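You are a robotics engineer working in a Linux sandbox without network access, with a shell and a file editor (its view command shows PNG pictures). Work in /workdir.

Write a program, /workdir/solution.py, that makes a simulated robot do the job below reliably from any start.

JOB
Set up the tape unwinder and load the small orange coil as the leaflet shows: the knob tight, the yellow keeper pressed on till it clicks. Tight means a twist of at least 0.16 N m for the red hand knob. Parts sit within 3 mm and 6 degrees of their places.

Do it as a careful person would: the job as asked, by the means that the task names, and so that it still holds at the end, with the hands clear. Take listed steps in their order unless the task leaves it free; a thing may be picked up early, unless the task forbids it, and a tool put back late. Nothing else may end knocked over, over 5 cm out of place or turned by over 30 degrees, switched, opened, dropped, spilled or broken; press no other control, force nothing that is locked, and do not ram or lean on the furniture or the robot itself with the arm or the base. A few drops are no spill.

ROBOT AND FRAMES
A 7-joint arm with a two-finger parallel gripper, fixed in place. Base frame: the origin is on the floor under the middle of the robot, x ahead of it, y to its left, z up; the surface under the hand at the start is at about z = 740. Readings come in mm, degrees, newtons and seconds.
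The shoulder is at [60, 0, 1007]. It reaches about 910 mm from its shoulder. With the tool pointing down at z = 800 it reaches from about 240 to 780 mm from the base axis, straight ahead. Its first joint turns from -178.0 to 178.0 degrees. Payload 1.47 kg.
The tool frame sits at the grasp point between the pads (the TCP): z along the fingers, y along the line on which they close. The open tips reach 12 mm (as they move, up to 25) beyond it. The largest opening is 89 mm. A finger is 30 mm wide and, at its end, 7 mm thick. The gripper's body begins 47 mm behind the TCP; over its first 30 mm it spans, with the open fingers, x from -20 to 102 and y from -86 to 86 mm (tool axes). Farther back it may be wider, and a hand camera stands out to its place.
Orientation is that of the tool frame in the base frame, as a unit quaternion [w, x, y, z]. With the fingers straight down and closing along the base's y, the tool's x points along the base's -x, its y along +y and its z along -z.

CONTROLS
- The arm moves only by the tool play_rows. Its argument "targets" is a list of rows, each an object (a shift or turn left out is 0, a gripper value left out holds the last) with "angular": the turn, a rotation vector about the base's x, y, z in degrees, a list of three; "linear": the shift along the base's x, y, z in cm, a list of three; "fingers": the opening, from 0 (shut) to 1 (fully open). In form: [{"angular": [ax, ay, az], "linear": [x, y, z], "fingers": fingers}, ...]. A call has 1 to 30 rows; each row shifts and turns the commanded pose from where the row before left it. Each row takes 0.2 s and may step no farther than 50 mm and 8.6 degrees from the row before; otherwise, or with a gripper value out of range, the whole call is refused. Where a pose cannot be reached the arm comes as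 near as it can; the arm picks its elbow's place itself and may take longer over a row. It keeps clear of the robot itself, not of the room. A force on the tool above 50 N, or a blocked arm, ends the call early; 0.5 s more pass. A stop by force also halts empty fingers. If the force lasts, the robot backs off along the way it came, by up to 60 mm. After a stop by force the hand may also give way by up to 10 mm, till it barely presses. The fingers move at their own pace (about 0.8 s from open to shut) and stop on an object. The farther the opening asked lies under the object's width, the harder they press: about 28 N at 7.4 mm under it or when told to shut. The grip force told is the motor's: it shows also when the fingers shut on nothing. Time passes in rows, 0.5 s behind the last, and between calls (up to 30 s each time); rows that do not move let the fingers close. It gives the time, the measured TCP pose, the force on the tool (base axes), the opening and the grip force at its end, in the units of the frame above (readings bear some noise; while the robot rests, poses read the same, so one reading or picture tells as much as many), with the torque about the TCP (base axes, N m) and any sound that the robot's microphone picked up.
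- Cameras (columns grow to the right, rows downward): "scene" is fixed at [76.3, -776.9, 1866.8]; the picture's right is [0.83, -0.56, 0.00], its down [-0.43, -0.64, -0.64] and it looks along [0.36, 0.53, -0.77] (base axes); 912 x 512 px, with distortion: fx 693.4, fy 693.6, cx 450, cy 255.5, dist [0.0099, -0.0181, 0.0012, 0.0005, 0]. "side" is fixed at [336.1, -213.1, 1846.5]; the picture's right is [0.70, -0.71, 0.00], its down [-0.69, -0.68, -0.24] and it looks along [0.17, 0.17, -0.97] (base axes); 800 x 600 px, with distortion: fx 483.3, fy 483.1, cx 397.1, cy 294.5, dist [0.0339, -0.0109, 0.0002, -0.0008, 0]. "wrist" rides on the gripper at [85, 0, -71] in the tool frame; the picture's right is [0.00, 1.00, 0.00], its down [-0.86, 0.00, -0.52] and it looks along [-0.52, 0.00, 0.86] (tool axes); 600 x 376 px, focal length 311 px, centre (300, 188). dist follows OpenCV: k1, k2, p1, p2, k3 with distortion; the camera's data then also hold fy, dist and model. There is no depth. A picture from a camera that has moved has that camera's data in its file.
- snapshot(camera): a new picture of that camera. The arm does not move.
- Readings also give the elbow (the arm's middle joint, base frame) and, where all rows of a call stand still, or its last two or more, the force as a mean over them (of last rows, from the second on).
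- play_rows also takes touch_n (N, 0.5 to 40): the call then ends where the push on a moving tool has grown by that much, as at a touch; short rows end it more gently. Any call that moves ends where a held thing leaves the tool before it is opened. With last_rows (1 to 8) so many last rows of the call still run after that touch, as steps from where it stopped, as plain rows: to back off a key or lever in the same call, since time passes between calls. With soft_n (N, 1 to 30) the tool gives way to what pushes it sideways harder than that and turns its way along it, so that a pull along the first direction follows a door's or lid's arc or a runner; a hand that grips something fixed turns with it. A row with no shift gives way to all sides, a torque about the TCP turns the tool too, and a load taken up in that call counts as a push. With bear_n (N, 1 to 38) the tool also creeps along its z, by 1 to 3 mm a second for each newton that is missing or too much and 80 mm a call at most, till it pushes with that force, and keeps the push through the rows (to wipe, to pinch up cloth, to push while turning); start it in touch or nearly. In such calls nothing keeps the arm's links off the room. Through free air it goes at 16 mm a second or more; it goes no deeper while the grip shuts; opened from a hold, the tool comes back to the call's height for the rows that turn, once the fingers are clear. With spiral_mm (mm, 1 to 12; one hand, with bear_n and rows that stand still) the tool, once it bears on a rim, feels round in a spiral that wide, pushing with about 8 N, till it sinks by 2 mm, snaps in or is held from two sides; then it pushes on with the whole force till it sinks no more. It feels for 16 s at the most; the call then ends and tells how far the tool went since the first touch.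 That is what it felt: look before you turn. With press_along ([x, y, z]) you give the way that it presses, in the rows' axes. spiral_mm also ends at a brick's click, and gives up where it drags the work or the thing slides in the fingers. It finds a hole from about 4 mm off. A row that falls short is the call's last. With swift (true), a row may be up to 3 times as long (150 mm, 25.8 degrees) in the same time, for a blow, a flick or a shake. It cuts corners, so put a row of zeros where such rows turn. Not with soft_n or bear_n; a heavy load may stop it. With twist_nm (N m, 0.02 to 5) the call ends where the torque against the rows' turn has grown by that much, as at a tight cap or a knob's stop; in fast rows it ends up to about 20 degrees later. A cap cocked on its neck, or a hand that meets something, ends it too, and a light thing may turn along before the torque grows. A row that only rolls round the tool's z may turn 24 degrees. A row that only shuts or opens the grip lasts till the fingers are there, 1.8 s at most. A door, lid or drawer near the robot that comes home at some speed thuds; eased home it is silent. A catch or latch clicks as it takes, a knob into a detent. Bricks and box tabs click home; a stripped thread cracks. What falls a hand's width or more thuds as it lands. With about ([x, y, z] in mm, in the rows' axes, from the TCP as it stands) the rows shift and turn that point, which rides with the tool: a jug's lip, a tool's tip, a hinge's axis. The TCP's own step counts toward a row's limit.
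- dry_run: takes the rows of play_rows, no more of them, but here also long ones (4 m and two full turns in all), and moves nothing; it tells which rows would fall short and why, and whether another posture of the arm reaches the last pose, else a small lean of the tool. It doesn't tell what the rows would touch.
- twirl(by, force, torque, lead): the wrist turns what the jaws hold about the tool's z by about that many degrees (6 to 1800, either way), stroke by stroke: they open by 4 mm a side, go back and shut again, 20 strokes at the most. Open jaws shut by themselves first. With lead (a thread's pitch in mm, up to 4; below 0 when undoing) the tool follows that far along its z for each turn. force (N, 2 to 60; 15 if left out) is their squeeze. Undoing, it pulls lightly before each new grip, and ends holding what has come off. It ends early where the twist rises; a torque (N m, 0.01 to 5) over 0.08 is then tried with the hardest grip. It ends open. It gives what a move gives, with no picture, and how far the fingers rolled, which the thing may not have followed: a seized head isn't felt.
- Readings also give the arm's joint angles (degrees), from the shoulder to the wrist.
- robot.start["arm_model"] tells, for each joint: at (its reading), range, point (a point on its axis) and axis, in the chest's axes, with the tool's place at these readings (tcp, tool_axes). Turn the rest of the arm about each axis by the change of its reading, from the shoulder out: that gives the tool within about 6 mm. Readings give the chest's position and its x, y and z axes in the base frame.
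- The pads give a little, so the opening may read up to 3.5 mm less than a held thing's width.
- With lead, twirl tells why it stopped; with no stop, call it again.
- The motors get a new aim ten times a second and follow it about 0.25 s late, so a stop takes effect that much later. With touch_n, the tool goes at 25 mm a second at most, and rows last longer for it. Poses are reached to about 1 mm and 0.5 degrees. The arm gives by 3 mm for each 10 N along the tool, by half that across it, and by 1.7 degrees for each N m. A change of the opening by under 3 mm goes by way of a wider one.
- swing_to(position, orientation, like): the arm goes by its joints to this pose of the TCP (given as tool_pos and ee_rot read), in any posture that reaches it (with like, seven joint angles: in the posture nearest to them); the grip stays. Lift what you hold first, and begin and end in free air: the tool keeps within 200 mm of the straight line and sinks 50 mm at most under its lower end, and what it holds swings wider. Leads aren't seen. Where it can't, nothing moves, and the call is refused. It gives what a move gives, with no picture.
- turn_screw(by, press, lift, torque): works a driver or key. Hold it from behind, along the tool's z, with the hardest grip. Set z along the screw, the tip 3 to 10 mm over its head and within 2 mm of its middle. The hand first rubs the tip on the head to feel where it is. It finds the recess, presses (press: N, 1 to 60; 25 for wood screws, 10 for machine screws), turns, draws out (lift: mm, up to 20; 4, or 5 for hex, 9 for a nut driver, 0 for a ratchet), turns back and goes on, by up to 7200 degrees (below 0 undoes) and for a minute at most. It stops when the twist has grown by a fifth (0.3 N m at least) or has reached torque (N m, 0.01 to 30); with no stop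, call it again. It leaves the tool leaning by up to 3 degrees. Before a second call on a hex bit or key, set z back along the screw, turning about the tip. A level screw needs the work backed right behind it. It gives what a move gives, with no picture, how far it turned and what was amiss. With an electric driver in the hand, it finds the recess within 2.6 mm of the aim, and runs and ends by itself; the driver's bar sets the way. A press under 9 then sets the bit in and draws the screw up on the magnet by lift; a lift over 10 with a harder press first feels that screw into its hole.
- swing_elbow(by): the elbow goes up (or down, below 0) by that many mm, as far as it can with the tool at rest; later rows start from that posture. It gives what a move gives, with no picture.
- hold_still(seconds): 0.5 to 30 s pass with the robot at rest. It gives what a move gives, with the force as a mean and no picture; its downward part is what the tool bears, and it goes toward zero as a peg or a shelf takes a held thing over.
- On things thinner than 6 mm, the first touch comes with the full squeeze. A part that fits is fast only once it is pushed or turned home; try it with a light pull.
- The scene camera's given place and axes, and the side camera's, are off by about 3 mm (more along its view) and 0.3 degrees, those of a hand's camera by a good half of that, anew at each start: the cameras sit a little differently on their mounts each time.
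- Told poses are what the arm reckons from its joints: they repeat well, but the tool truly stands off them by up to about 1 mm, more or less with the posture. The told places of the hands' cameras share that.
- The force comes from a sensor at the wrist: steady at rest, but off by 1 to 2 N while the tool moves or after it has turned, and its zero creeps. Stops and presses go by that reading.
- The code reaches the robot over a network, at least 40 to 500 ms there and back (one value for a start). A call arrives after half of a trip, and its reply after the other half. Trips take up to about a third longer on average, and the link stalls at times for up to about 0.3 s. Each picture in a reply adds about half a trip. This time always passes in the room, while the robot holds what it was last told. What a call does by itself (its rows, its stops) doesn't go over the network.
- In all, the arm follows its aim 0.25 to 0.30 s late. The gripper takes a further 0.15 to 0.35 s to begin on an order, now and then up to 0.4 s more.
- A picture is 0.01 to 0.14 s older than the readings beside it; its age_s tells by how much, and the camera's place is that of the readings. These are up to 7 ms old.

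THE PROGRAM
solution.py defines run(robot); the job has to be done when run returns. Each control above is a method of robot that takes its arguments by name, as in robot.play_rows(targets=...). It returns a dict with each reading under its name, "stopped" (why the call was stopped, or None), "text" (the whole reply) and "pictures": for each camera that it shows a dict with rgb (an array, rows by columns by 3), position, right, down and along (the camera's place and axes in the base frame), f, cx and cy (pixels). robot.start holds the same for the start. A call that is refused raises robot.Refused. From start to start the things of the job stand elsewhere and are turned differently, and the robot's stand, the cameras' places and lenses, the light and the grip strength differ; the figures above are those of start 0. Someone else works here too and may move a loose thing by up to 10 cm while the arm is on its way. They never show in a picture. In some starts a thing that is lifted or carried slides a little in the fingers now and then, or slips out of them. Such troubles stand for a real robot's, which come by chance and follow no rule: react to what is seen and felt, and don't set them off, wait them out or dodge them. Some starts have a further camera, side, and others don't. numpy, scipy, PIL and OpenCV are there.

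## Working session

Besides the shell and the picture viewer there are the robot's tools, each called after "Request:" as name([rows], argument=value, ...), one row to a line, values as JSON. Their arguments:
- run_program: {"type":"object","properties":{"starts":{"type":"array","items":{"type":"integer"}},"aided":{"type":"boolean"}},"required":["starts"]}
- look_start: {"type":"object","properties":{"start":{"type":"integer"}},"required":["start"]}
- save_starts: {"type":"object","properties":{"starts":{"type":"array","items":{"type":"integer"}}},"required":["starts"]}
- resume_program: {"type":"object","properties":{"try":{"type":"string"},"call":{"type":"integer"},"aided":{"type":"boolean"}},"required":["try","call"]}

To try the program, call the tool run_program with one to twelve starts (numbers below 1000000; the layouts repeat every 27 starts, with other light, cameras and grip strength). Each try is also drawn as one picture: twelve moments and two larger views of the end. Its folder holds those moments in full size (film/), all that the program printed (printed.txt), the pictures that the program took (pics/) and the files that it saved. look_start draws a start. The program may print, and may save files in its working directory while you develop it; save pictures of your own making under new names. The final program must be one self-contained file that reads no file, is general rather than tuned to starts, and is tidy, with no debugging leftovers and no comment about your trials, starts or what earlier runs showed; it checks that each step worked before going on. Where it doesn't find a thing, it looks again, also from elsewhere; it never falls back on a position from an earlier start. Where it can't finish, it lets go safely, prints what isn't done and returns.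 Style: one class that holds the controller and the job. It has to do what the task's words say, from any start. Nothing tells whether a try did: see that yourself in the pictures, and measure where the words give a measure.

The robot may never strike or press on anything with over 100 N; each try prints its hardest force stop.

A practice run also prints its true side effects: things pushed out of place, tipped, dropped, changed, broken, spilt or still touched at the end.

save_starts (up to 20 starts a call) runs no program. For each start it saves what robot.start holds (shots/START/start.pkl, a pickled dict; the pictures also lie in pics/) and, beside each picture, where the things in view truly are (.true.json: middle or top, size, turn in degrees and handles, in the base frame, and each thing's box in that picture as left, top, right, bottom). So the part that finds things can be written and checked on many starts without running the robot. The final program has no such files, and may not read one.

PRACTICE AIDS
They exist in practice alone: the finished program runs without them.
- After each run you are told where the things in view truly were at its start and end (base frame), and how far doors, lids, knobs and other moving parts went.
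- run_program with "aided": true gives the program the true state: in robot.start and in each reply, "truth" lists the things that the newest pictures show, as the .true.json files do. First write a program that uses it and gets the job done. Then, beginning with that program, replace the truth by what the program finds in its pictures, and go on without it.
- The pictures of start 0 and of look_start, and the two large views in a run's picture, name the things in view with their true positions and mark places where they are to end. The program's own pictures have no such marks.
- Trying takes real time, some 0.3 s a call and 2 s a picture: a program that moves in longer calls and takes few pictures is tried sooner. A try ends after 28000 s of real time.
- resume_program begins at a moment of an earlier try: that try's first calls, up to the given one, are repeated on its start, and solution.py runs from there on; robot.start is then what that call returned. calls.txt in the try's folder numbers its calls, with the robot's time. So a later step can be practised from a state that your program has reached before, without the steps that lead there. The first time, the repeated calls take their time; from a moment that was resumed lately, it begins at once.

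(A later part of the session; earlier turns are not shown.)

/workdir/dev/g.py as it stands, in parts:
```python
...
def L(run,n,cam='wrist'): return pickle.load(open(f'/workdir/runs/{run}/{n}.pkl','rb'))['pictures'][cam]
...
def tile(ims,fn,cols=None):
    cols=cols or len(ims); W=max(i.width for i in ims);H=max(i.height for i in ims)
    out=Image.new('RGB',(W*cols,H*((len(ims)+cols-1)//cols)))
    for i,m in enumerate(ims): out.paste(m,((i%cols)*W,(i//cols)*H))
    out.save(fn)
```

Request:
run_program(starts=[2,4,6,8,9,11,16,18,21,22,23,24], aided=true)

```text
start 2: the program ran to its end; ended at 20 s after 12 calls; force stops 0; side effects: none; picture: runs/012_start2/film.png
truly, at the start (base frame, mm): thrust bearing middle [771.0, -317.0, 748.0], turned -115.0 degrees; coil plate middle [674.0, -19.0, 758.0], turned -32.0 degrees; centring pin middle [625.0, -242.0, 757.0], turned 67.0 degrees; centring pin middle [645.0, -295.0, 747.0], turned -93.0 degrees; centring pin middle [448.0, -410.0, 757.0], turned -163.0 degrees; small orange tape coil middle [677.0, -572.0, 751.0], turned 116.0 degrees; three-armed coil retainer middle [662.0, 305.0, 749.0], turned -158.0 degrees; white guide roller middle [557.0, -396.0, 755.0], turned -53.0 degrees; white guide roller middle [439.0, -321.0, 755.0], turned 123.0 degrees; red hand knob middle [446.0, -189.0, 749.0], turned -76.0 degrees; yellow roller keeper middle [689.0, -191.0, 747.0], turned -92.0 degrees
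truly, at the end (base frame, mm): thrust bearing middle [771.0, -317.0, 748.0], turned -115.0 degrees; coil plate middle [674.0, -19.0, 758.0], turned -32.0 degrees; centring pin middle [625.0, -242.0, 757.0], turned 67.0 degrees; centring pin middle [645.0, -295.0, 747.0], turned -93.0 degrees; centring pin middle [448.0, -410.0, 757.0], turned -163.0 degrees; small orange tape coil middle [677.0, -572.0, 751.0], turned 116.0 degrees; three-armed coil retainer middle [662.0, 305.0, 749.0], turned -158.0 degrees; white guide roller middle [557.0, -396.0, 755.0], turned -53.0 degrees; white guide roller middle [439.0, -321.0, 755.0], turned 123.0 degrees; red hand knob middle [446.0, -189.0, 749.0], turned -76.0 degrees; yellow roller keeper middle [689.0, -191.0, 747.0], turned -92.0 degrees
home cmd [ 454.2   217.05 1080.  ] err [0.   0.25 0.1 ] [ 0.06 -0.16 -0.  ] F [-0.1, 0.4, -0.3] T [-0.05, -0.03, -0.07] w 88.8 0.0 t 3.3 []
[0.1, -27.1, 24.2, 130.7, 16.6, 50.1, -12.4]
go cmd [ 381.39 -383.02 1110.  ] err [-0.89 -0.28  0.1 ] [ 0.02 -0.16  0.19] F [-0.1, 0.4, -0.1] T [-0.05, -0.02, -0.06] w 88.8 0.0 t 7.4 []
[-42.9, -20.8, -6.4, 128.5, -3.8, 37.1, 2.5]
go cmd [ 542.96 -129.41 1110.  ] err [-0.86  0.81  0.4 ] [-0.09  0.04  0.03] F [-0.4, 0.4, 0.0] T [-0.04, -0.05, -0.05] w 88.8 0.1 t 9.9 []
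[-23.8, -21.0, 7.8, 128.5, 5.1, 37.3, -3.7]
go cmd [ 513.15  211.31 1110.  ] err [-1.05  0.69  0.6 ] [ 0.08 -0.29  0.31] F [-0.3, 0.6, -0.2] T [-0.07, -0.06, -0.1] w 88.8 0.0 t 12.6 []
[-0.7, -22.7, 22.6, 128.3, 16.0, 38.1, -11.7]
go cmd [ 453.19 -275.32  930.  ] err [-1.19 -0.38 -0.9 ] [ 0.15 -0.29 -0.17] F [-0.3, 0.5, 0.4] T [-0.09, -0.03, -0.03] w 88.8 0.1 t 16.4 []
go cmd [532.71  83.35 930.  ] err [0.09 0.75 0.  ] [ 0.    0.   -0.24] F [-0.1, 0.3, 0.0] T [-0.05, -0.02, -0.03] w 88.8 0.0 t 19.4 []

start 4: the program ran to its end; ended at 20 s after 12 calls; force stops 0; side effects: none; picture: runs/012_start4/film.png
truly, at the start (base frame, mm): thrust bearing middle [532.0, -457.0, 748.0], turned -24.0 degrees; coil plate middle [472.0, 256.0, 758.0], turned -92.0 degrees; centring pin middle [348.0, -3.0, 757.0], turned -167.0 degrees; centring pin middle [424.0, 59.0, 757.0], turned 160.0 degrees; centring pin middle [397.0, -403.0, 757.0], turned -54.0 degrees; small orange tape coil middle [645.0, -312.0, 751.0], turned -101.0 degrees; three-armed coil retainer middle [827.0, 384.0, 749.0], turned -156.0 degrees; white guide roller middle [465.0, 45.0, 755.0], turned 30.0 degrees; white guide roller middle [683.0, -466.0, 755.0], turned -45.0 degrees; red hand knob middle [684.0, 281.0, 749.0], turned -135.0 degrees; yellow roller keeper middle [322.0, -178.0, 747.0], turned 147.0 degrees
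truly, at the end (base frame, mm): thrust bearing middle [532.0, -457.0, 748.0], turned -24.0 degrees; coil plate middle [472.0, 256.0, 758.0], turned -92.0 degrees; centring pin middle [348.0, -3.0, 757.0], turned -167.0 degrees; centring pin middle [424.0, 59.0, 757.0], turned 160.0 degrees; centring pin middle [397.0, -403.0, 757.0], turned -54.0 degrees; small orange tape coil middle [645.0, -312.0, 751.0], turned -101.0 degrees; three-armed coil retainer middle [827.0, 384.0, 749.0], turned -156.0 degrees; white guide roller middle [465.0, 45.0, 755.0], turned 30.0 degrees; white guide roller middle [683.0, -466.0, 755.0], turned -45.0 degrees; red hand knob middle [684.0, 281.0, 749.0], turned -135.0 degrees; yellow roller keeper middle [322.0, -178.0, 747.0], turned 147.0 degrees; leaflet middle [910.0, 46.0, 873.0], turned -86.0 degrees
home cmd [ 448.01  227.92 1080.  ] err [-0.01  0.28 -0.5 ] [ 0.18  0.06 -0.24] F [-0.4, -0.5, 0.6] T [0.08, -0.07, 0.14] w 89.0 0.0 t 3.5 []
[0.4, -27.4, 25.2, 130.8, 17.6, 50.1, -12.9]
go cmd [ 381.39 -383.02 1110.  ] err [-1.09 -0.88  0.2 ] [ 0.16 -0.11  0.21] F [-0.3, -1.0, 0.7] T [0.21, -0.03, 0.21] w 89.0 0.0 t 7.6 []
[-43.3, -20.7, -6.1, 128.3, -3.5, 37.3, 2.2]
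go cmd [ 542.96 -129.41 1110.  ] err [-0.16 -0.19  0.4 ] [ 0.04 -0.01 -0.06] F [-0.4, -0.9, 0.8] T [0.17, -0.03, 0.23] w 89.0 0.0 t 10.1 []
[-22.3, -20.7, 6.5, 128.3, 4.3, 37.3, -3.0]
go cmd [ 513.15  211.31 1110.  ] err [-0.85  0.39  0.7 ] [ 0.09 -0.18  0.21] F [-0.6, -0.7, 0.6] T [0.08, -0.07, 0.17] w 89.0 0.1 t 12.9 []
[0.2, -22.4, 21.8, 128.1, 15.2, 38.3, -11.1]
go cmd [ 453.19 -275.32  930.  ] err [-0.69 -0.88 -0.1 ] [ 0.07 -0.14  0.09] F [-0.8, -1.2, 0.9] T [0.24, -0.17, 0.15] w 89.0 0.1 t 16.8 []
go cmd [532.71  83.35 930.  ] err [-0.11  0.65  0.3 ] [-0.1  -0.12 -0.02] F [-1.1, -1.2, 0.8] T [0.25, -0.23, 0.16] w 89.0 0.1 t 19.7 []

start 6: the program ran to its end; ended at 19 s after 12 calls; force stops 0; side effects: none; picture: runs/012_start6/film.png
truly, at the start (base frame, mm): thrust bearing middle [408.0, -480.0, 748.0], turned -111.0 degrees; coil plate middle [708.0, 149.0, 758.0], turned 5.0 degrees; centring pin middle [423.0, -239.0, 757.0], turned -129.0 degrees; centring pin middle [690.0, -175.0, 757.0], turned 175.0 degrees; centring pin middle [498.0, -286.0, 757.0], turned -171.0 degrees; small orange tape coil middle [687.0, -345.0, 751.0], turned 68.0 degrees; three-armed coil retainer middle [813.0, 366.0, 749.0], turned 105.0 degrees; white guide roller middle [640.0, -128.0, 755.0], turned -60.0 degrees; white guide roller middle [412.0, -293.0, 755.0], turned 143.0 degrees; red hand knob middle [398.0, -188.0, 749.0], turned -4.0 degrees; yellow roller keeper middle [712.0, -569.0, 747.0], turned 99.0 degrees
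truly, at the end (base frame, mm): thrust bearing middle [408.0, -480.0, 748.0], turned -111.0 degrees; coil plate middle [708.0, 149.0, 758.0], turned 5.0 degrees; centring pin middle [423.0, -239.0, 757.0], turned -129.0 degrees; centring pin middle [690.0, -175.0, 757.0], turned 175.0 degrees; centring pin middle [498.0, -286.0, 757.0], turned -171.0 degrees; small orange tape coil middle [687.0, -345.0, 751.0], turned 68.0 degrees; three-armed coil retainer middle [813.0, 366.0, 749.0], turned 105.0 degrees; white guide roller middle [640.0, -128.0, 755.0], turned -60.0 degrees; white guide roller middle [412.0, -293.0, 755.0], turned 143.0 degrees; red hand knob middle [398.0, -188.0, 749.0], turned -4.0 degrees; yellow roller keeper middle [712.0, -569.0, 747.0], turned 99.0 degrees
home cmd [ 509.98    4.56 1080.  ] err [-0.38  0.44  0.3 ] [ 0.05 -0.07  0.25] F [1.9, 0.8, -1.4] T [-0.11, 0.14, -0.03] w 88.7 0.1 t 3.5 []
[29.1, -27.2, -23.9, 130.7, -16.5, 50.0, 12.3]
go cmd [ 381.39 -383.02 1110.  ] err [-0.39 -0.08  0.1 ] [ 0.05  0.27 -0.18] F [2.1, 0.6, -1.0] T [-0.14, 0.2, -0.16] w 88.7 0.0 t 6.7 []
[-0.6, -28.5, -41.5, 126.6, -32.8, 43.4, 23.6]
go cmd [ 542.96 -129.41 1110.  ] err [0.24 0.91 0.1 ] [-0.13  0.05  0.14] F [1.7, 0.7, -1.2] T [-0.11, 0.1, -0.08] w 88.7 0.1 t 9.2 []
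[20.2, -24.1, -30.4, 127.6, -22.0, 39.7, 15.9]
go cmd [ 513.15  211.31 1110.  ] err [ 0.45  1.39 -0.1 ] [-0.15  0.03  0.03] F [1.5, 0.6, -1.4] T [-0.03, 0.06, 0.03] w 88.7 0.0 t 11.9 []
[44.3, -21.2, -16.9, 127.9, -11.6, 38.0, 8.5]
go cmd [ 453.19 -275.32  930.  ] err [ 0.01  0.22 -0.9 ] [-0.03 -0.11 -0.02] F [1.4, 1.7, -0.8] T [-0.26, 0.19, 0.0] w 88.7 0.0 t 15.9 []
go cmd [532.71  83.35 930.  ] err [ 0.39  1.45 -1.  ] [ 0.    0.   -0.02] F [1.5, 2.2, -1.3] T [-0.31, 0.2, 0.01] w 88.7 0.0 t 18.8 []

start 8: the program ran to its end; ended at 19 s after 12 calls; force stops 0; side effects: none; picture: runs/012_start8/film.png
truly, at the start (base frame, mm): thrust bearing middle [535.0, -612.0, 748.0], turned -114.0 degrees; coil plate middle [526.0, 5.0, 758.0], turned -10.0 degrees; centring pin middle [349.0, -177.0, 757.0], turned -109.0 degrees; centring pin middle [450.0, -234.0, 757.0], turned 77.0 degrees; centring pin middle [545.0, -386.0, 757.0], turned 127.0 degrees; small orange tape coil middle [705.0, -422.0, 751.0], turned 13.0 degrees; three-armed coil retainer middle [724.0, 215.0, 749.0], turned -91.0 degrees; white guide roller middle [601.0, -593.0, 755.0], turned 157.0 degrees; white guide roller middle [447.0, -385.0, 755.0], turned -143.0 degrees; red hand knob middle [725.0, -208.0, 749.0], turned 163.0 degrees; yellow roller keeper middle [677.0, -146.0, 747.0], turned 97.0 degrees
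truly, at the end (base frame, mm): thrust bearing middle [535.0, -612.0, 748.0], turned -114.0 degrees; coil plate middle [526.0, 5.0, 758.0], turned -10.0 degrees; centring pin middle [349.0, -177.0, 757.0], turned -109.0 degrees; centring pin middle [450.0, -234.0, 757.0], turned 77.0 degrees; centring pin middle [545.0, -386.0, 757.0], turned 127.0 degrees; small orange tape coil middle [705.0, -422.0, 751.0], turned 13.0 degrees; three-armed coil retainer middle [724.0, 215.0, 749.0], turned -91.0 degrees; white guide roller middle [601.0, -593.0, 755.0], turned 157.0 degrees; white guide roller middle [447.0, -385.0, 755.0], turned -143.0 degrees; red hand knob middle [725.0, -208.0, 749.0], turned 163.0 degrees; yellow roller keeper middle [677.0, -146.0, 747.0], turned 97.0 degrees
home cmd [ 487.2   141.44 1080.  ] err [ 0.5  -0.04 -0.1 ] [-0.1   0.18  0.06] F [-2.2, 6.8, 1.2] T [-1.02, -0.24, -0.46] w 88.7 0.1 t 3.4 []
[-11.7, -27.1, 25.2, 130.4, 17.3, 50.4, -13.2]
go cmd [ 381.39 -383.02 1110.  ] err [-1.29 -1.08 -0.7 ] [ 0.    0.17 -0.16] F [-3.1, 5.8, 0.6] T [-0.71, -0.34, -0.11] w 88.7 0.0 t 7.0 []
[-48.8, -20.5, -1.1, 128.4, -1.1, 37.2, 0.8]
go cmd [ 542.96 -129.41 1110.  ] err [-0.96  0.11 -0.7 ] [-0.24  0.06  0.11] F [-2.9, 6.6, 1.0] T [-0.84, -0.27, -0.49] w 88.7 0.0 t 9.5 []
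[-28.9, -21.2, 12.4, 128.6, 8.0, 37.4, -6.0]
go cmd [ 513.15  211.31 1110.  ] err [-0.45  0.59 -0.3 ] [-0.2  -0.09 -0.12] F [-2.2, 6.5, 1.4] T [-0.92, -0.19, -0.6] w 88.7 0.0 t 12.3 []
[-7.1, -23.6, 28.2, 127.9, 19.3, 39.0, -13.8]
go cmd [ 453.19 -275.32  930.  ] err [-0.79 -0.98 -1.4 ] [-0.07 -0.22 -0.17] F [-2.5, 6.9, 0.8] T [-1.1, -0.41, -0.04] w 88.7 0.0 t 16.3 []
go cmd [532.71  83.35 930.  ] err [-0.01  0.35 -1.1 ] [-0.1  -0.12 -0.36] F [-3.0, 7.3, 0.8] T [-1.18, -0.47, -0.04] w 88.7 0.1 t 19.3 []

start 9: the program ran to its end; ended at 22 s after 12 calls; force stops 0; side effects: none; picture: runs/012_start9/film.png
truly, at the start (base frame, mm): thrust bearing middle [704.0, 75.0, 748.0], turned -68.0 degrees; coil plate middle [385.0, 275.0, 758.0], turned 38.0 degrees; centring pin middle [396.0, 62.0, 757.0], turned 113.0 degrees; centring pin middle [527.0, -137.0, 757.0], turned 78.0 degrees; centring pin middle [734.0, 4.0, 757.0], turned 42.0 degrees; small orange tape coil middle [683.0, -213.0, 751.0], turned -99.0 degrees; three-armed coil retainer middle [470.0, 591.0, 749.0], turned -18.0 degrees; white guide roller middle [460.0, 12.0, 755.0], turned -62.0 degrees; white guide roller middle [643.0, -63.0, 755.0], turned -148.0 degrees; red hand knob middle [668.0, 209.0, 749.0], turned 77.0 degrees; yellow roller keeper middle [377.0, -231.0, 747.0], turned 153.0 degrees
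truly, at the end (base frame, mm): thrust bearing middle [704.0, 75.0, 748.0], turned -68.0 degrees; coil plate middle [385.0, 275.0, 758.0], turned 38.0 degrees; centring pin middle [396.0, 62.0, 757.0], turned 113.0 degrees; centring pin middle [527.0, -137.0, 757.0], turned 78.0 degrees; centring pin middle [734.0, 4.0, 757.0], turned 42.0 degrees; small orange tape coil middle [683.0, -213.0, 751.0], turned -99.0 degrees; three-armed coil retainer middle [470.0, 591.0, 749.0], turned -18.0 degrees; white guide roller middle [460.0, 12.0, 755.0], turned -62.0 degrees; white guide roller middle [643.0, -63.0, 755.0], turned -148.0 degrees; red hand knob middle [668.0, 209.0, 749.0], turned 77.0 degrees; yellow roller keeper middle [377.0, -231.0, 747.0], turned 153.0 degrees; leaflet middle [905.0, 69.0, 873.0], turned -89.0 degrees
home cmd [ 395.29  300.14 1080.  ] err [ 0.31 -0.74 -0.6 ] [0.16 0.08 0.09] F [0.9, 0.5, 0.1] T [-0.11, 0.13, 0.04] w 88.8 0.1 t 3.3 []
[14.5, -26.8, 22.8, 130.8, 16.0, 49.9, -12.2]
go cmd [ 381.39 -383.02 1110.  ] err [-0.99 -1.18  0.8 ] [ 0.09  0.01 -0.21] F [0.7, 0.5, 0.0] T [-0.09, 0.07, -0.04] w 88.8 0.0 t 7.9 []
[-35.9, -21.0, -12.6, 128.0, -8.3, 37.8, 6.0]
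go cmd [ 542.96 -129.41 1110.  ] err [-0.16 -0.19  0.8 ] [0.12 0.01 0.1 ] F [0.6, 0.6, 0.3] T [-0.09, 0.09, -0.03] w 88.8 0.1 t 10.8 []
[-15.2, -20.6, 0.1, 128.3, 0.2, 37.2, -0.2]
go cmd [ 513.15  211.31 1110.  ] err [-0.05  0.19  0.8 ] [ 0.05 -0.04 -0.16] F [0.8, 0.5, 0.4] T [-0.1, 0.13, 0.02] w 88.8 0.0 t 13.9 []
[6.9, -21.5, 16.1, 128.1, 10.6, 37.8, -7.4]
go cmd [ 453.19 -275.32  930.  ] err [-0.79 -1.88  0.4 ] [-0.14 -0.07 -0.17] F [0.8, 0.5, 0.3] T [-0.09, 0.1, 0.03] w 88.8 0.0 t 18.3 []
go cmd [532.71  83.35 930.  ] err [-0.11 -0.35  0.4 ] [-0.11 -0.01 -0.24] F [0.7, 0.3, 0.0] T [-0.06, 0.09, 0.03] w 88.8 0.0 t 21.6 []

start 11: the program ran to its end; ended at 19 s after 12 calls; force stops 0; side effects: none; picture: runs/012_start11/film.png
truly, at the start (base frame, mm): thrust bearing middle [369.0, -283.0, 748.0], turned -139.0 degrees; coil plate middle [468.0, 158.0, 758.0], turned 6.0 degrees; centring pin middle [538.0, -618.0, 757.0], turned 6.0 degrees; centring pin middle [612.0, -677.0, 757.0], turned 32.0 degrees; centring pin middle [557.0, -435.0, 757.0], turned 117.0 degrees; small orange tape coil middle [712.0, -463.0, 751.0], turned 175.0 degrees; three-armed coil retainer middle [742.0, 130.0, 749.0], turned -53.0 degrees; white guide roller middle [459.0, -301.0, 755.0], turned -11.0 degrees; white guide roller middle [408.0, -441.0, 755.0], turned 127.0 degrees; red hand knob middle [724.0, -106.0, 749.0], turned -166.0 degrees; yellow roller keeper middle [297.0, -392.0, 747.0], turned 111.0 degrees
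truly, at the end (base frame, mm): thrust bearing middle [369.0, -283.0, 748.0], turned -139.0 degrees; coil plate middle [468.0, 158.0, 758.0], turned 6.0 degrees; centring pin middle [538.0, -618.0, 757.0], turned 6.0 degrees; centring pin middle [612.0, -677.0, 757.0], turned 32.0 degrees; centring pin middle [557.0, -435.0, 757.0], turned 117.0 degrees; small orange tape coil middle [712.0, -463.0, 751.0], turned 175.0 degrees; three-armed coil retainer middle [742.0, 130.0, 749.0], turned -53.0 degrees; white guide roller middle [459.0, -301.0, 755.0], turned -11.0 degrees; white guide roller middle [408.0, -441.0, 755.0], turned 127.0 degrees; red hand knob middle [724.0, -106.0, 749.0], turned -166.0 degrees; yellow roller keeper middle [297.0, -392.0, 747.0], turned 111.0 degrees
home cmd [ 384.12 -312.16 1080.  ] err [-0.02 -0.14 -0.1 ] [0.13 0.05 0.05] F [2.8, 0.4, -3.8] T [-0.17, 0.16, -0.18] w 88.8 0.1 t 3.8 []
[-72.0, -26.9, 23.6, 130.6, 16.1, 50.1, -12.2]
go cmd [ 381.39 -383.02 1110.  ] err [ 0.01 -0.18  0.5 ] [-0.17  0.13 -0.08] F [2.7, 0.4, -3.8] T [-0.25, 0.09, -0.26] w 88.8 0.0 t 5.3 []
[-74.7, -22.2, 21.8, 128.0, 14.6, 38.3, -10.6]
go cmd [ 542.96 -129.41 1110.  ] err [-0.36  0.21  0.4 ] [0.01 0.25 0.17] F [2.8, 0.5, -4.3] T [-0.1, -0.04, -0.14] w 88.8 0.0 t 8.1 []
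[-54.4, -25.2, 34.0, 127.3, 24.7, 40.7, -17.9]
go cmd [ 513.15  211.31 1110.  ] err [0.25 1.19 0.5 ] [-0.07  0.04  0.17] F [2.8, 0.7, -4.0] T [0.13, 0.0, 0.0] w 88.8 0.0 t 11.2 []
[-30.5, -31.2, 46.0, 126.0, 37.6, 45.3, -26.6]
go cmd [ 453.19 -275.32  930.  ] err [-0.59 -0.48 -0.5 ] [-0.07  0.14 -0.02] F [2.6, 0.1, -2.9] T [0.03, 0.36, -0.03] w 88.8 0.0 t 15.6 []
go cmd [532.71  83.35 930.  ] err [0.49 0.75 0.  ] [ 0.13 -0.22 -0.02] F [3.0, 0.0, -3.1] T [0.07, 0.39, -0.04] w 88.8 0.1 t 18.8 []

start 16: the program ran to its end; ended at 20 s after 12 calls; force stops 0; side effects: none; picture: runs/012_start16/film.png
truly, at the start (base frame, mm): thrust bearing middle [678.0, -326.0, 748.0], turned -84.0 degrees; coil plate middle [664.0, 23.0, 758.0], turned -18.0 degrees; centring pin middle [356.0, -292.0, 757.0], turned -31.0 degrees; centring pin middle [645.0, -296.0, 747.0], turned 92.0 degrees; centring pin middle [600.0, -375.0, 747.0], turned -1.0 degrees; small orange tape coil middle [719.0, -544.0, 751.0], turned 116.0 degrees; three-armed coil retainer middle [801.0, 275.0, 749.0], turned 40.0 degrees; white guide roller middle [468.0, -391.0, 755.0], turned 132.0 degrees; white guide roller middle [709.0, -187.0, 755.0], turned 96.0 degrees; red hand knob middle [719.0, -265.0, 749.0], turned 6.0 degrees; yellow roller keeper middle [353.0, -151.0, 747.0], turned -39.0 degrees
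truly, at the end (base frame, mm): thrust bearing middle [678.0, -326.0, 748.0], turned -84.0 degrees; coil plate middle [664.0, 23.0, 758.0], turned -18.0 degrees; centring pin middle [356.0, -292.0, 757.0], turned -31.0 degrees; centring pin middle [645.0, -296.0, 747.0], turned 92.0 degrees; centring pin middle [600.0, -375.0, 747.0], turned -1.0 degrees; small orange tape coil middle [719.0, -544.0, 751.0], turned 116.0 degrees; three-armed coil retainer middle [801.0, 275.0, 749.0], turned 40.0 degrees; white guide roller middle [468.0, -391.0, 755.0], turned 132.0 degrees; white guide roller middle [709.0, -187.0, 755.0], turned 96.0 degrees; red hand knob middle [719.0, -265.0, 749.0], turned 6.0 degrees; yellow roller keeper middle [353.0, -151.0, 747.0], turned -39.0 degrees
home cmd [ 489.68 -133.7  1080.  ] err [ 0.12  0.3  -0.4 ] [-0.2  -0.09  0.04] F [-0.3, 0.0, -0.1] T [0.0, 0.02, -0.04] w 89.0 0.0 t 4.1 []
[-46.7, -27.3, 24.8, 130.8, 17.0, 49.9, -12.8]
go cmd [ 381.39 -383.02 1110.  ] err [-0.09 -0.08  0.1 ] [ 0.02 -0.16  0.19] F [-0.4, -0.1, -0.4] T [0.01, -0.01, 0.0] w 89.0 0.0 t 6.3 []
[-64.6, -21.1, 12.9, 128.3, 8.9, 37.4, -6.5]
go cmd [ 542.96 -129.41 1110.  ] err [ 0.34 -0.19  0.4 ] [-0.09  0.04  0.03] F [-0.1, -0.4, -0.4] T [0.05, 0.01, 0.0] w 89.0 0.1 t 8.8 []
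[-45.6, -23.1, 26.8, 127.7, 18.5, 39.1, -13.5]
go cmd [ 513.15  211.31 1110.  ] err [-0.15  0.49  0.3 ] [-0.07  0.19  0.05] F [-0.4, -0.5, -0.3] T [0.07, -0.02, -0.03] w 89.0 0.0 t 11.6 []
[-21.1, -27.1, 39.2, 126.8, 29.7, 42.2, -21.2]
go cmd [ 453.19 -275.32  930.  ] err [0.41 0.32 0.  ] [ 0.11 -0.03 -0.17] F [-0.4, 0.1, 0.0] T [-0.02, -0.02, -0.03] w 89.0 0.0 t 16.1 []
go cmd [532.71  83.35 930.  ] err [ 0.59  0.05 -0.3 ] [-0.21 -0.25 -0.24] F [-0.2, 0.1, -0.3] T [-0.01, 0.03, -0.04] w 89.0 0.0 t 19.8 []

start 18: the program ran to its end; ended at 20 s after 12 calls; force stops 0; side effects: none; picture: runs/012_start18/film.png
truly, at the start (base frame, mm): thrust bearing middle [677.0, -48.0, 748.0], turned 79.0 degrees; coil plate middle [626.0, 120.0, 758.0], turned -109.0 degrees; centring pin middle [420.0, 55.0, 757.0], turned 98.0 degrees; centring pin middle [469.0, -190.0, 757.0], turned 31.0 degrees; centring pin middle [338.0, -393.0, 757.0], turned 24.0 degrees; small orange tape coil middle [674.0, -367.0, 751.0], turned 69.0 degrees; three-armed coil retainer middle [833.0, 392.0, 749.0], turned -80.0 degrees; white guide roller middle [435.0, -457.0, 755.0], turned -118.0 degrees; white guide roller middle [681.0, -514.0, 755.0], turned 160.0 degrees; red hand knob middle [687.0, -140.0, 749.0], turned -83.0 degrees; yellow roller keeper middle [381.0, -127.0, 747.0], turned 60.0 degrees
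truly, at the end (base frame, mm): thrust bearing middle [677.0, -48.0, 748.0], turned 79.0 degrees; coil plate middle [626.0, 120.0, 758.0], turned -109.0 degrees; centring pin middle [420.0, 55.0, 757.0], turned 98.0 degrees; centring pin middle [469.0, -190.0, 757.0], turned 31.0 degrees; centring pin middle [338.0, -393.0, 757.0], turned 24.0 degrees; small orange tape coil middle [674.0, -367.0, 751.0], turned 69.0 degrees; three-armed coil retainer middle [833.0, 392.0, 749.0], turned -80.0 degrees; white guide roller middle [435.0, -457.0, 755.0], turned -118.0 degrees; white guide roller middle [681.0, -514.0, 755.0], turned 160.0 degrees; red hand knob middle [687.0, -140.0, 749.0], turned -83.0 degrees; yellow roller keeper middle [381.0, -127.0, 747.0], turned 60.0 degrees; leaflet middle [910.0, -34.0, 873.0], turned -87.0 degrees
home cmd [ 508.     42.36 1080.  ] err [-0.   -0.26 -0.6 ] [-0.    0.13 -0.12] F [-0.7, -0.1, 0.4] T [0.02, -0.07, 0.0] w 88.8 0.0 t 3.8 []
[34.9, -27.1, -24.8, 130.6, -17.1, 50.3, 13.0]
go cmd [ 381.39 -383.02 1110.  ] err [-0.79  0.32 -0.3 ] [-0.13  0.23 -0.09] F [-0.4, -0.4, 0.0] T [0.05, -0.05, 0.05] w 88.8 0.0 t 7.1 []
[3.4, -30.5, -44.5, 126.5, -36.4, 44.6, 25.8]
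go cmd [ 542.96 -129.41 1110.  ] err [-0.26  1.01  0.5 ] [-0.15  0.16  0.24] F [-0.6, -1.1, 0.6] T [0.15, -0.05, 0.1] w 88.8 0.2 t 9.7 []
[24.5, -25.3, -34.0, 127.4, -24.9, 40.7, 17.7]
go cmd [ 513.15  211.31 1110.  ] err [-0.45  1.09  0.2 ] [-0.21 -0.21 -0.02] F [-0.8, -0.7, 0.2] T [0.08, -0.08, 0.02] w 88.8 0.1 t 12.6 []
[48.6, -22.1, -20.6, 128.2, -14.5, 38.1, 10.5]
go cmd [ 453.19 -275.32  930.  ] err [-0.39  0.32 -0.6 ] [ 0.29 -0.21  0.2 ] F [-0.9, 0.0, -0.3] T [0.0, -0.13, -0.01] w 88.8 0.0 t 16.5 []
go cmd [532.71  83.35 930.  ] err [-0.21  1.35 -0.6 ] [ 0.    0.   -0.24] F [-0.6, -0.3, -0.1] T [0.05, -0.09, 0.0] w 88.8 0.1 t 19.6 []

start 21: the program ran to its end; ended at 17 s after 12 calls; force stops 0; side effects: none; picture: runs/012_start21/film.png
truly, at the start (base frame, mm): thrust bearing middle [377.0, -250.0, 748.0], turned -7.0 degrees; coil plate middle [676.0, 36.0, 758.0], turned 4.0 degrees; centring pin middle [408.0, -597.0, 757.0], turned 104.0 degrees; centring pin middle [583.0, -389.0, 757.0], turned -57.0 degrees; centring pin middle [714.0, -420.0, 757.0], turned 76.0 degrees; small orange tape coil middle [696.0, -580.0, 751.0], turned 101.0 degrees; three-armed coil retainer middle [698.0, 307.0, 749.0], turned 140.0 degrees; white guide roller middle [727.0, -228.0, 755.0], turned 104.0 degrees; white guide roller middle [345.0, -450.0, 755.0], turned 121.0 degrees; red hand knob middle [407.0, -178.0, 749.0], turned -45.0 degrees; yellow roller keeper middle [693.0, -179.0, 747.0], turned 70.0 degrees
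truly, at the end (base frame, mm): thrust bearing middle [377.0, -250.0, 748.0], turned -7.0 degrees; coil plate middle [676.0, 36.0, 758.0], turned 4.0 degrees; centring pin middle [408.0, -597.0, 757.0], turned 104.0 degrees; centring pin middle [583.0, -389.0, 757.0], turned -57.0 degrees; centring pin middle [714.0, -420.0, 757.0], turned 76.0 degrees; small orange tape coil middle [696.0, -580.0, 751.0], turned 101.0 degrees; three-armed coil retainer middle [698.0, 307.0, 749.0], turned 140.0 degrees; white guide roller middle [727.0, -228.0, 755.0], turned 104.0 degrees; white guide roller middle [345.0, -450.0, 755.0], turned 121.0 degrees; red hand knob middle [407.0, -178.0, 749.0], turned -45.0 degrees; yellow roller keeper middle [693.0, -179.0, 747.0], turned 70.0 degrees
home cmd [ 239.29 -412.74 1080.  ] err [-0.09 -0.36  0.2 ] [ 0.06 -0.03  0.1 ] F [-2.2, 0.0, 0.4] T [0.02, -0.26, 0.08] w 89.0 0.0 t 2.8 []
[-40.0, -26.6, -22.4, 130.7, -15.1, 49.8, 11.3]
go cmd [ 381.39 -383.02 1110.  ] err [-0.09 -0.08  0.3 ] [ 0.06  0.3  -0.13] F [-2.3, 0.1, 0.7] T [0.02, -0.22, 0.11] w 89.0 0.2 t 4.4 []
[-30.5, -21.5, -17.2, 127.9, -11.9, 38.2, 8.7]
go cmd [ 542.96 -129.41 1110.  ] err [-0.36  0.01  0.2 ] [-0.2  -0.2  -0.12] F [-2.4, 0.1, 0.3] T [-0.01, -0.23, 0.0] w 89.0 0.1 t 6.9 []
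[-10.3, -20.8, -4.1, 128.6, -3.1, 36.9, 2.3]
go cmd [ 513.15  211.31 1110.  ] err [0.15 0.69 0.1 ] [ 0.16  0.13 -0.24] F [-2.1, 0.4, 0.3] T [-0.08, -0.2, -0.15] w 89.0 0.1 t 9.6 []
[13.0, -20.8, 10.7, 128.3, 7.0, 37.3, -4.8]
go cmd [ 453.19 -275.32  930.  ] err [ 0.01 -0.68 -0.2 ] [ 0.11 -0.03 -0.02] F [-2.6, 0.2, 0.1] T [-0.04, -0.36, -0.03] w 89.0 0.1 t 13.5 []
go cmd [532.71  83.35 930.  ] err [ 0.09  0.75 -0.7 ] [ 0.    0.   -0.13] F [-2.3, 0.1, 0.0] T [-0.03, -0.3, -0.04] w 89.0 0.0 t 16.4 []

start 22: the program ran to its end; ended at 19 s after 12 calls; force stops 0; side effects: none; picture: runs/012_start22/film.png
truly, at the start (base frame, mm): thrust bearing middle [651.0, -286.0, 748.0], turned -1.0 degrees; coil plate middle [524.0, 159.0, 758.0], turned 26.0 degrees; centring pin middle [694.0, -132.0, 747.0], turned -93.0 degrees; centring pin middle [524.0, -224.0, 747.0], turned 90.0 degrees; centring pin middle [475.0, -247.0, 757.0], turned 178.0 degrees; small orange tape coil middle [779.0, -486.0, 751.0], turned 141.0 degrees; three-armed coil retainer middle [760.0, 266.0, 749.0], turned -108.0 degrees; white guide roller middle [511.0, -277.0, 755.0], turned 96.0 degrees; white guide roller middle [365.0, -429.0, 755.0], turned -86.0 degrees; red hand knob middle [394.0, -58.0, 749.0], turned -80.0 degrees; yellow roller keeper middle [752.0, -165.0, 747.0], turned -72.0 degrees
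truly, at the end (base frame, mm): thrust bearing middle [651.0, -286.0, 748.0], turned -1.0 degrees; coil plate middle [524.0, 159.0, 758.0], turned 26.0 degrees; centring pin middle [694.0, -132.0, 747.0], turned -93.0 degrees; centring pin middle [524.0, -224.0, 747.0], turned 90.0 degrees; centring pin middle [475.0, -247.0, 757.0], turned 178.0 degrees; small orange tape coil middle [779.0, -486.0, 751.0], turned 141.0 degrees; three-armed coil retainer middle [760.0, 266.0, 749.0], turned -108.0 degrees; white guide roller middle [511.0, -277.0, 755.0], turned 96.0 degrees; white guide roller middle [365.0, -429.0, 755.0], turned -86.0 degrees; red hand knob middle [394.0, -58.0, 749.0], turned -80.0 degrees; yellow roller keeper middle [752.0, -165.0, 747.0], turned -72.0 degrees; leaflet middle [922.0, -126.0, 873.0], turned -91.0 degrees
home cmd [ 473.93 -176.53 1080.  ] err [-0.03 -0.27 -0.4 ] [-0.1  -0.07  0.05] F [0.3, 0.0, 0.4] T [0.01, 0.05, 0.01] w 88.8 0.1 t 4.0 []
[-52.0, -27.2, 24.3, 130.9, 16.8, 49.9, -12.8]
go cmd [ 381.39 -383.02 1110.  ] err [0.21 0.12 0.4 ] [0.11 0.04 0.16] F [0.3, 0.5, 0.1] T [-0.04, 0.04, -0.03] w 88.8 0.0 t 6.1 []
[-67.0, -21.3, 15.1, 128.1, 10.1, 37.8, -7.4]
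go cmd [ 542.96 -129.41 1110.  ] err [ 0.24  0.61 -0.4 ] [ 0.23 -0.    0.14] F [-0.2, 0.2, 0.3] T [-0.01, 0.0, 0.0] w 88.8 0.1 t 8.6 []
[-45.7, -23.1, 26.9, 127.8, 18.9, 39.1, -13.7]
go cmd [ 513.15  211.31 1110.  ] err [0.75 0.79 0.5 ] [-0.21  0.13  0.15] F [0.3, 0.2, 0.0] T [-0.02, 0.03, 0.01] w 88.8 0.1 t 11.4 []
[-23.5, -27.8, 41.1, 126.4, 31.2, 42.9, -22.5]
go cmd [ 453.19 -275.32  930.  ] err [ 0.01 -0.48 -0.9 ] [-0.14 -0.07 -0.17] F [0.3, 0.2, 0.1] T [-0.01, 0.05, 0.02] w 88.8 0.0 t 15.5 []
go cmd [532.71  83.35 930.  ] err [ 0.69  0.55 -0.7 ] [-0.23 -0.02  0.1 ] F [0.4, -0.2, 0.3] T [0.03, 0.05, 0.02] w 88.8 0.1 t 18.7 []

start 23: the program ran to its end; ended at 20 s after 12 calls; force stops 0; side effects: none; picture: runs/012_start23/film.png
truly, at the start (base frame, mm): thrust bearing middle [681.0, -385.0, 748.0], turned -164.0 degrees; coil plate middle [475.0, 41.0, 758.0], turned 105.0 degrees; centring pin middle [387.0, -328.0, 757.0], turned -124.0 degrees; centring pin middle [559.0, -480.0, 757.0], turned -51.0 degrees; centring pin middle [425.0, -351.0, 757.0], turned -108.0 degrees; small orange tape coil middle [534.0, -689.0, 751.0], turned 176.0 degrees; three-armed coil retainer middle [623.0, 261.0, 749.0], turned 172.0 degrees; white guide roller middle [658.0, -163.0, 755.0], turned -24.0 degrees; white guide roller middle [699.0, -215.0, 755.0], turned 112.0 degrees; red hand knob middle [655.0, -80.0, 749.0], turned -66.0 degrees; yellow roller keeper middle [445.0, -250.0, 747.0], turned 122.0 degrees; leaflet middle [837.0, -106.0, 873.0], turned -89.0 degrees
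truly, at the end (base frame, mm): thrust bearing middle [681.0, -385.0, 748.0], turned -164.0 degrees; coil plate middle [475.0, 41.0, 758.0], turned 105.0 degrees; centring pin middle [387.0, -328.0, 757.0], turned -124.0 degrees; centring pin middle [559.0, -480.0, 757.0], turned -51.0 degrees; centring pin middle [425.0, -351.0, 757.0], turned -108.0 degrees; small orange tape coil middle [534.0, -689.0, 751.0], turned 176.0 degrees; three-armed coil retainer middle [623.0, 261.0, 749.0], turned 172.0 degrees; white guide roller middle [658.0, -163.0, 755.0], turned -24.0 degrees; white guide roller middle [699.0, -215.0, 755.0], turned 112.0 degrees; red hand knob middle [655.0, -80.0, 749.0], turned -66.0 degrees; yellow roller keeper middle [445.0, -250.0, 747.0], turned 122.0 degrees; leaflet middle [837.0, -106.0, 873.0], turned -89.0 degrees
home cmd [ 506.8   -53.61 1080.  ] err [0.4  0.31 0.2 ] [ 0.13  0.23 -0.06] F [0.2, -0.3, 0.1] T [-0.03, 0.06, -0.04] w 88.7 0.1 t 3.4 []
[19.6, -26.5, -22.2, 130.5, -14.9, 50.1, 11.4]
go cmd [ 381.39 -383.02 1110.  ] err [ 0.01 -0.38  0.2 ] [ 0.3   0.03 -0.07] F [-0.1, -0.3, -0.1] T [-0.03, 0.0, -0.03] w 88.7 0.0 t 6.1 []
[-6.1, -26.4, -37.6, 126.9, -27.8, 41.6, 20.0]
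go cmd [ 542.96 -129.41 1110.  ] err [ 0.44  0.41 -0.4 ] [ 0.14 -0.13 -0.02] F [0.2, -0.1, -0.2] T [-0.07, 0.03, -0.04] w 88.7 0.0 t 9.1 []
[14.7, -23.0, -26.0, 127.9, -17.9, 38.6, 13.1]
go cmd [ 513.15  211.31 1110.  ] err [-0.05  1.19  0.3 ] [ 0.13  0.09 -0.11] F [0.1, 0.0, 0.0] T [-0.05, 0.04, -0.05] w 88.7 0.0 t 12.1 []
[39.4, -21.0, -12.7, 128.1, -8.4, 37.6, 6.3]
go cmd [ 453.19 -275.32  930.  ] err [ 0.01 -0.68 -1.5 ] [0.14 0.07 0.09] F [0.0, -0.1, 0.1] T [-0.04, 0.03, -0.04] w 88.7 0.0 t 16.4 []
go cmd [532.71  83.35 930.  ] err [ 0.59  0.65 -0.6 ] [ 0.12 -0.1   0.1 ] F [0.2, -0.2, -0.2] T [-0.02, 0.07, -0.04] w 88.7 0.1 t 19.8 []

start 24: the program ran to its end; ended at 19 s after 12 calls; force stops 0; side effects: none; picture: runs/012_start24/film.png
truly, at the start (base frame, mm): thrust bearing middle [381.0, -417.0, 748.0], turned 26.0 degrees; coil plate middle [559.0, 132.0, 758.0], turned 6.0 degrees; centring pin middle [646.0, -40.0, 757.0], turned 8.0 degrees; centring pin middle [439.0, -254.0, 757.0], turned -123.0 degrees; centring pin middle [641.0, -505.0, 757.0], turned -9.0 degrees; small orange tape coil middle [635.0, -384.0, 751.0], turned -89.0 degrees; three-armed coil retainer middle [517.0, 413.0, 749.0], turned 65.0 degrees; white guide roller middle [652.0, -99.0, 755.0], turned -63.0 degrees; white guide roller middle [708.0, -241.0, 755.0], turned -45.0 degrees; red hand knob middle [345.0, -24.0, 749.0], turned -50.0 degrees; yellow roller keeper middle [507.0, -540.0, 747.0], turned 82.0 degrees
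truly, at the end (base frame, mm): thrust bearing middle [381.0, -417.0, 748.0], turned 26.0 degrees; coil plate middle [559.0, 132.0, 758.0], turned 6.0 degrees; centring pin middle [646.0, -40.0, 757.0], turned 8.0 degrees; centring pin middle [439.0, -254.0, 757.0], turned -123.0 degrees; centring pin middle [641.0, -505.0, 757.0], turned -9.0 degrees; small orange tape coil middle [635.0, -384.0, 751.0], turned -89.0 degrees; three-armed coil retainer middle [517.0, 413.0, 749.0], turned 65.0 degrees; white guide roller middle [652.0, -99.0, 755.0], turned -63.0 degrees; white guide roller middle [708.0, -241.0, 755.0], turned -45.0 degrees; red hand knob middle [345.0, -24.0, 749.0], turned -50.0 degrees; yellow roller keeper middle [507.0, -540.0, 747.0], turned 82.0 degrees; leaflet middle [865.0, -17.0, 873.0], turned -92.0 degrees
home cmd [ 499.45   96.89 1080.  ] err [-0.35 -0.39  0.4 ] [-0.08  0.25  0.02] F [-0.4, -0.2, 0.3] T [0.03, -0.02, -0.01] w 88.8 0.0 t 3.6 []
[-18.2, -27.4, 25.6, 130.4, 17.6, 50.7, -13.4]
go cmd [ 381.39 -383.02 1110.  ] err [-0.49 -0.18 -0.2 ] [ 0.03 -0.05  0.27] F [-0.5, -0.3, 0.4] T [0.08, -0.03, 0.03] w 88.8 0.1 t 7.2 []
[-53.1, -20.6, 2.7, 128.4, 2.0, 37.1, -1.8]
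go cmd [ 542.96 -129.41 1110.  ] err [-0.26  0.71  0.  ] [ 0.1  -0.13  0.09] F [-1.0, 0.4, 0.2] T [-0.03, -0.1, -0.04] w 88.8 0.0 t 9.7 []
[-32.9, -21.5, 15.9, 128.4, 11.0, 37.6, -8.0]
go cmd [ 513.15  211.31 1110.  ] err [-0.15  0.79 -0.2 ] [0.07 0.08 0.1 ] F [-0.4, 0.0, -0.4] T [0.03, -0.07, -0.03] w 88.8 0.2 t 12.3 []
[-8.9, -23.9, 29.6, 127.7, 21.1, 39.4, -15.1]
go cmd [ 453.19 -275.32  930.  ] err [-0.69 -0.38 -1.  ] [-0.07 -0.22 -0.17] F [-0.1, 0.0, 0.5] T [0.02, -0.01, -0.01] w 88.8 0.2 t 16.1 []
go cmd [532.71  83.35 930.  ] err [-0.21  0.85 -0.8 ] [-0.1  -0.12 -0.24] F [0.1, -0.4, -0.1] T [0.08, 0.02, -0.01] w 88.8 0.0 t 19.0 []
```

```bash
cd /workdir
cd dev; python3 - <<'E'
from g import *
ims=[]
for s in (6,11,16,22):
    for n in ('s0','s1','s2'): ims.append(Image.fromarray(L(f'012_start{s}',n)['rgb']))
tile(ims,'z.png',3)
E
```

```text
(no output)
```

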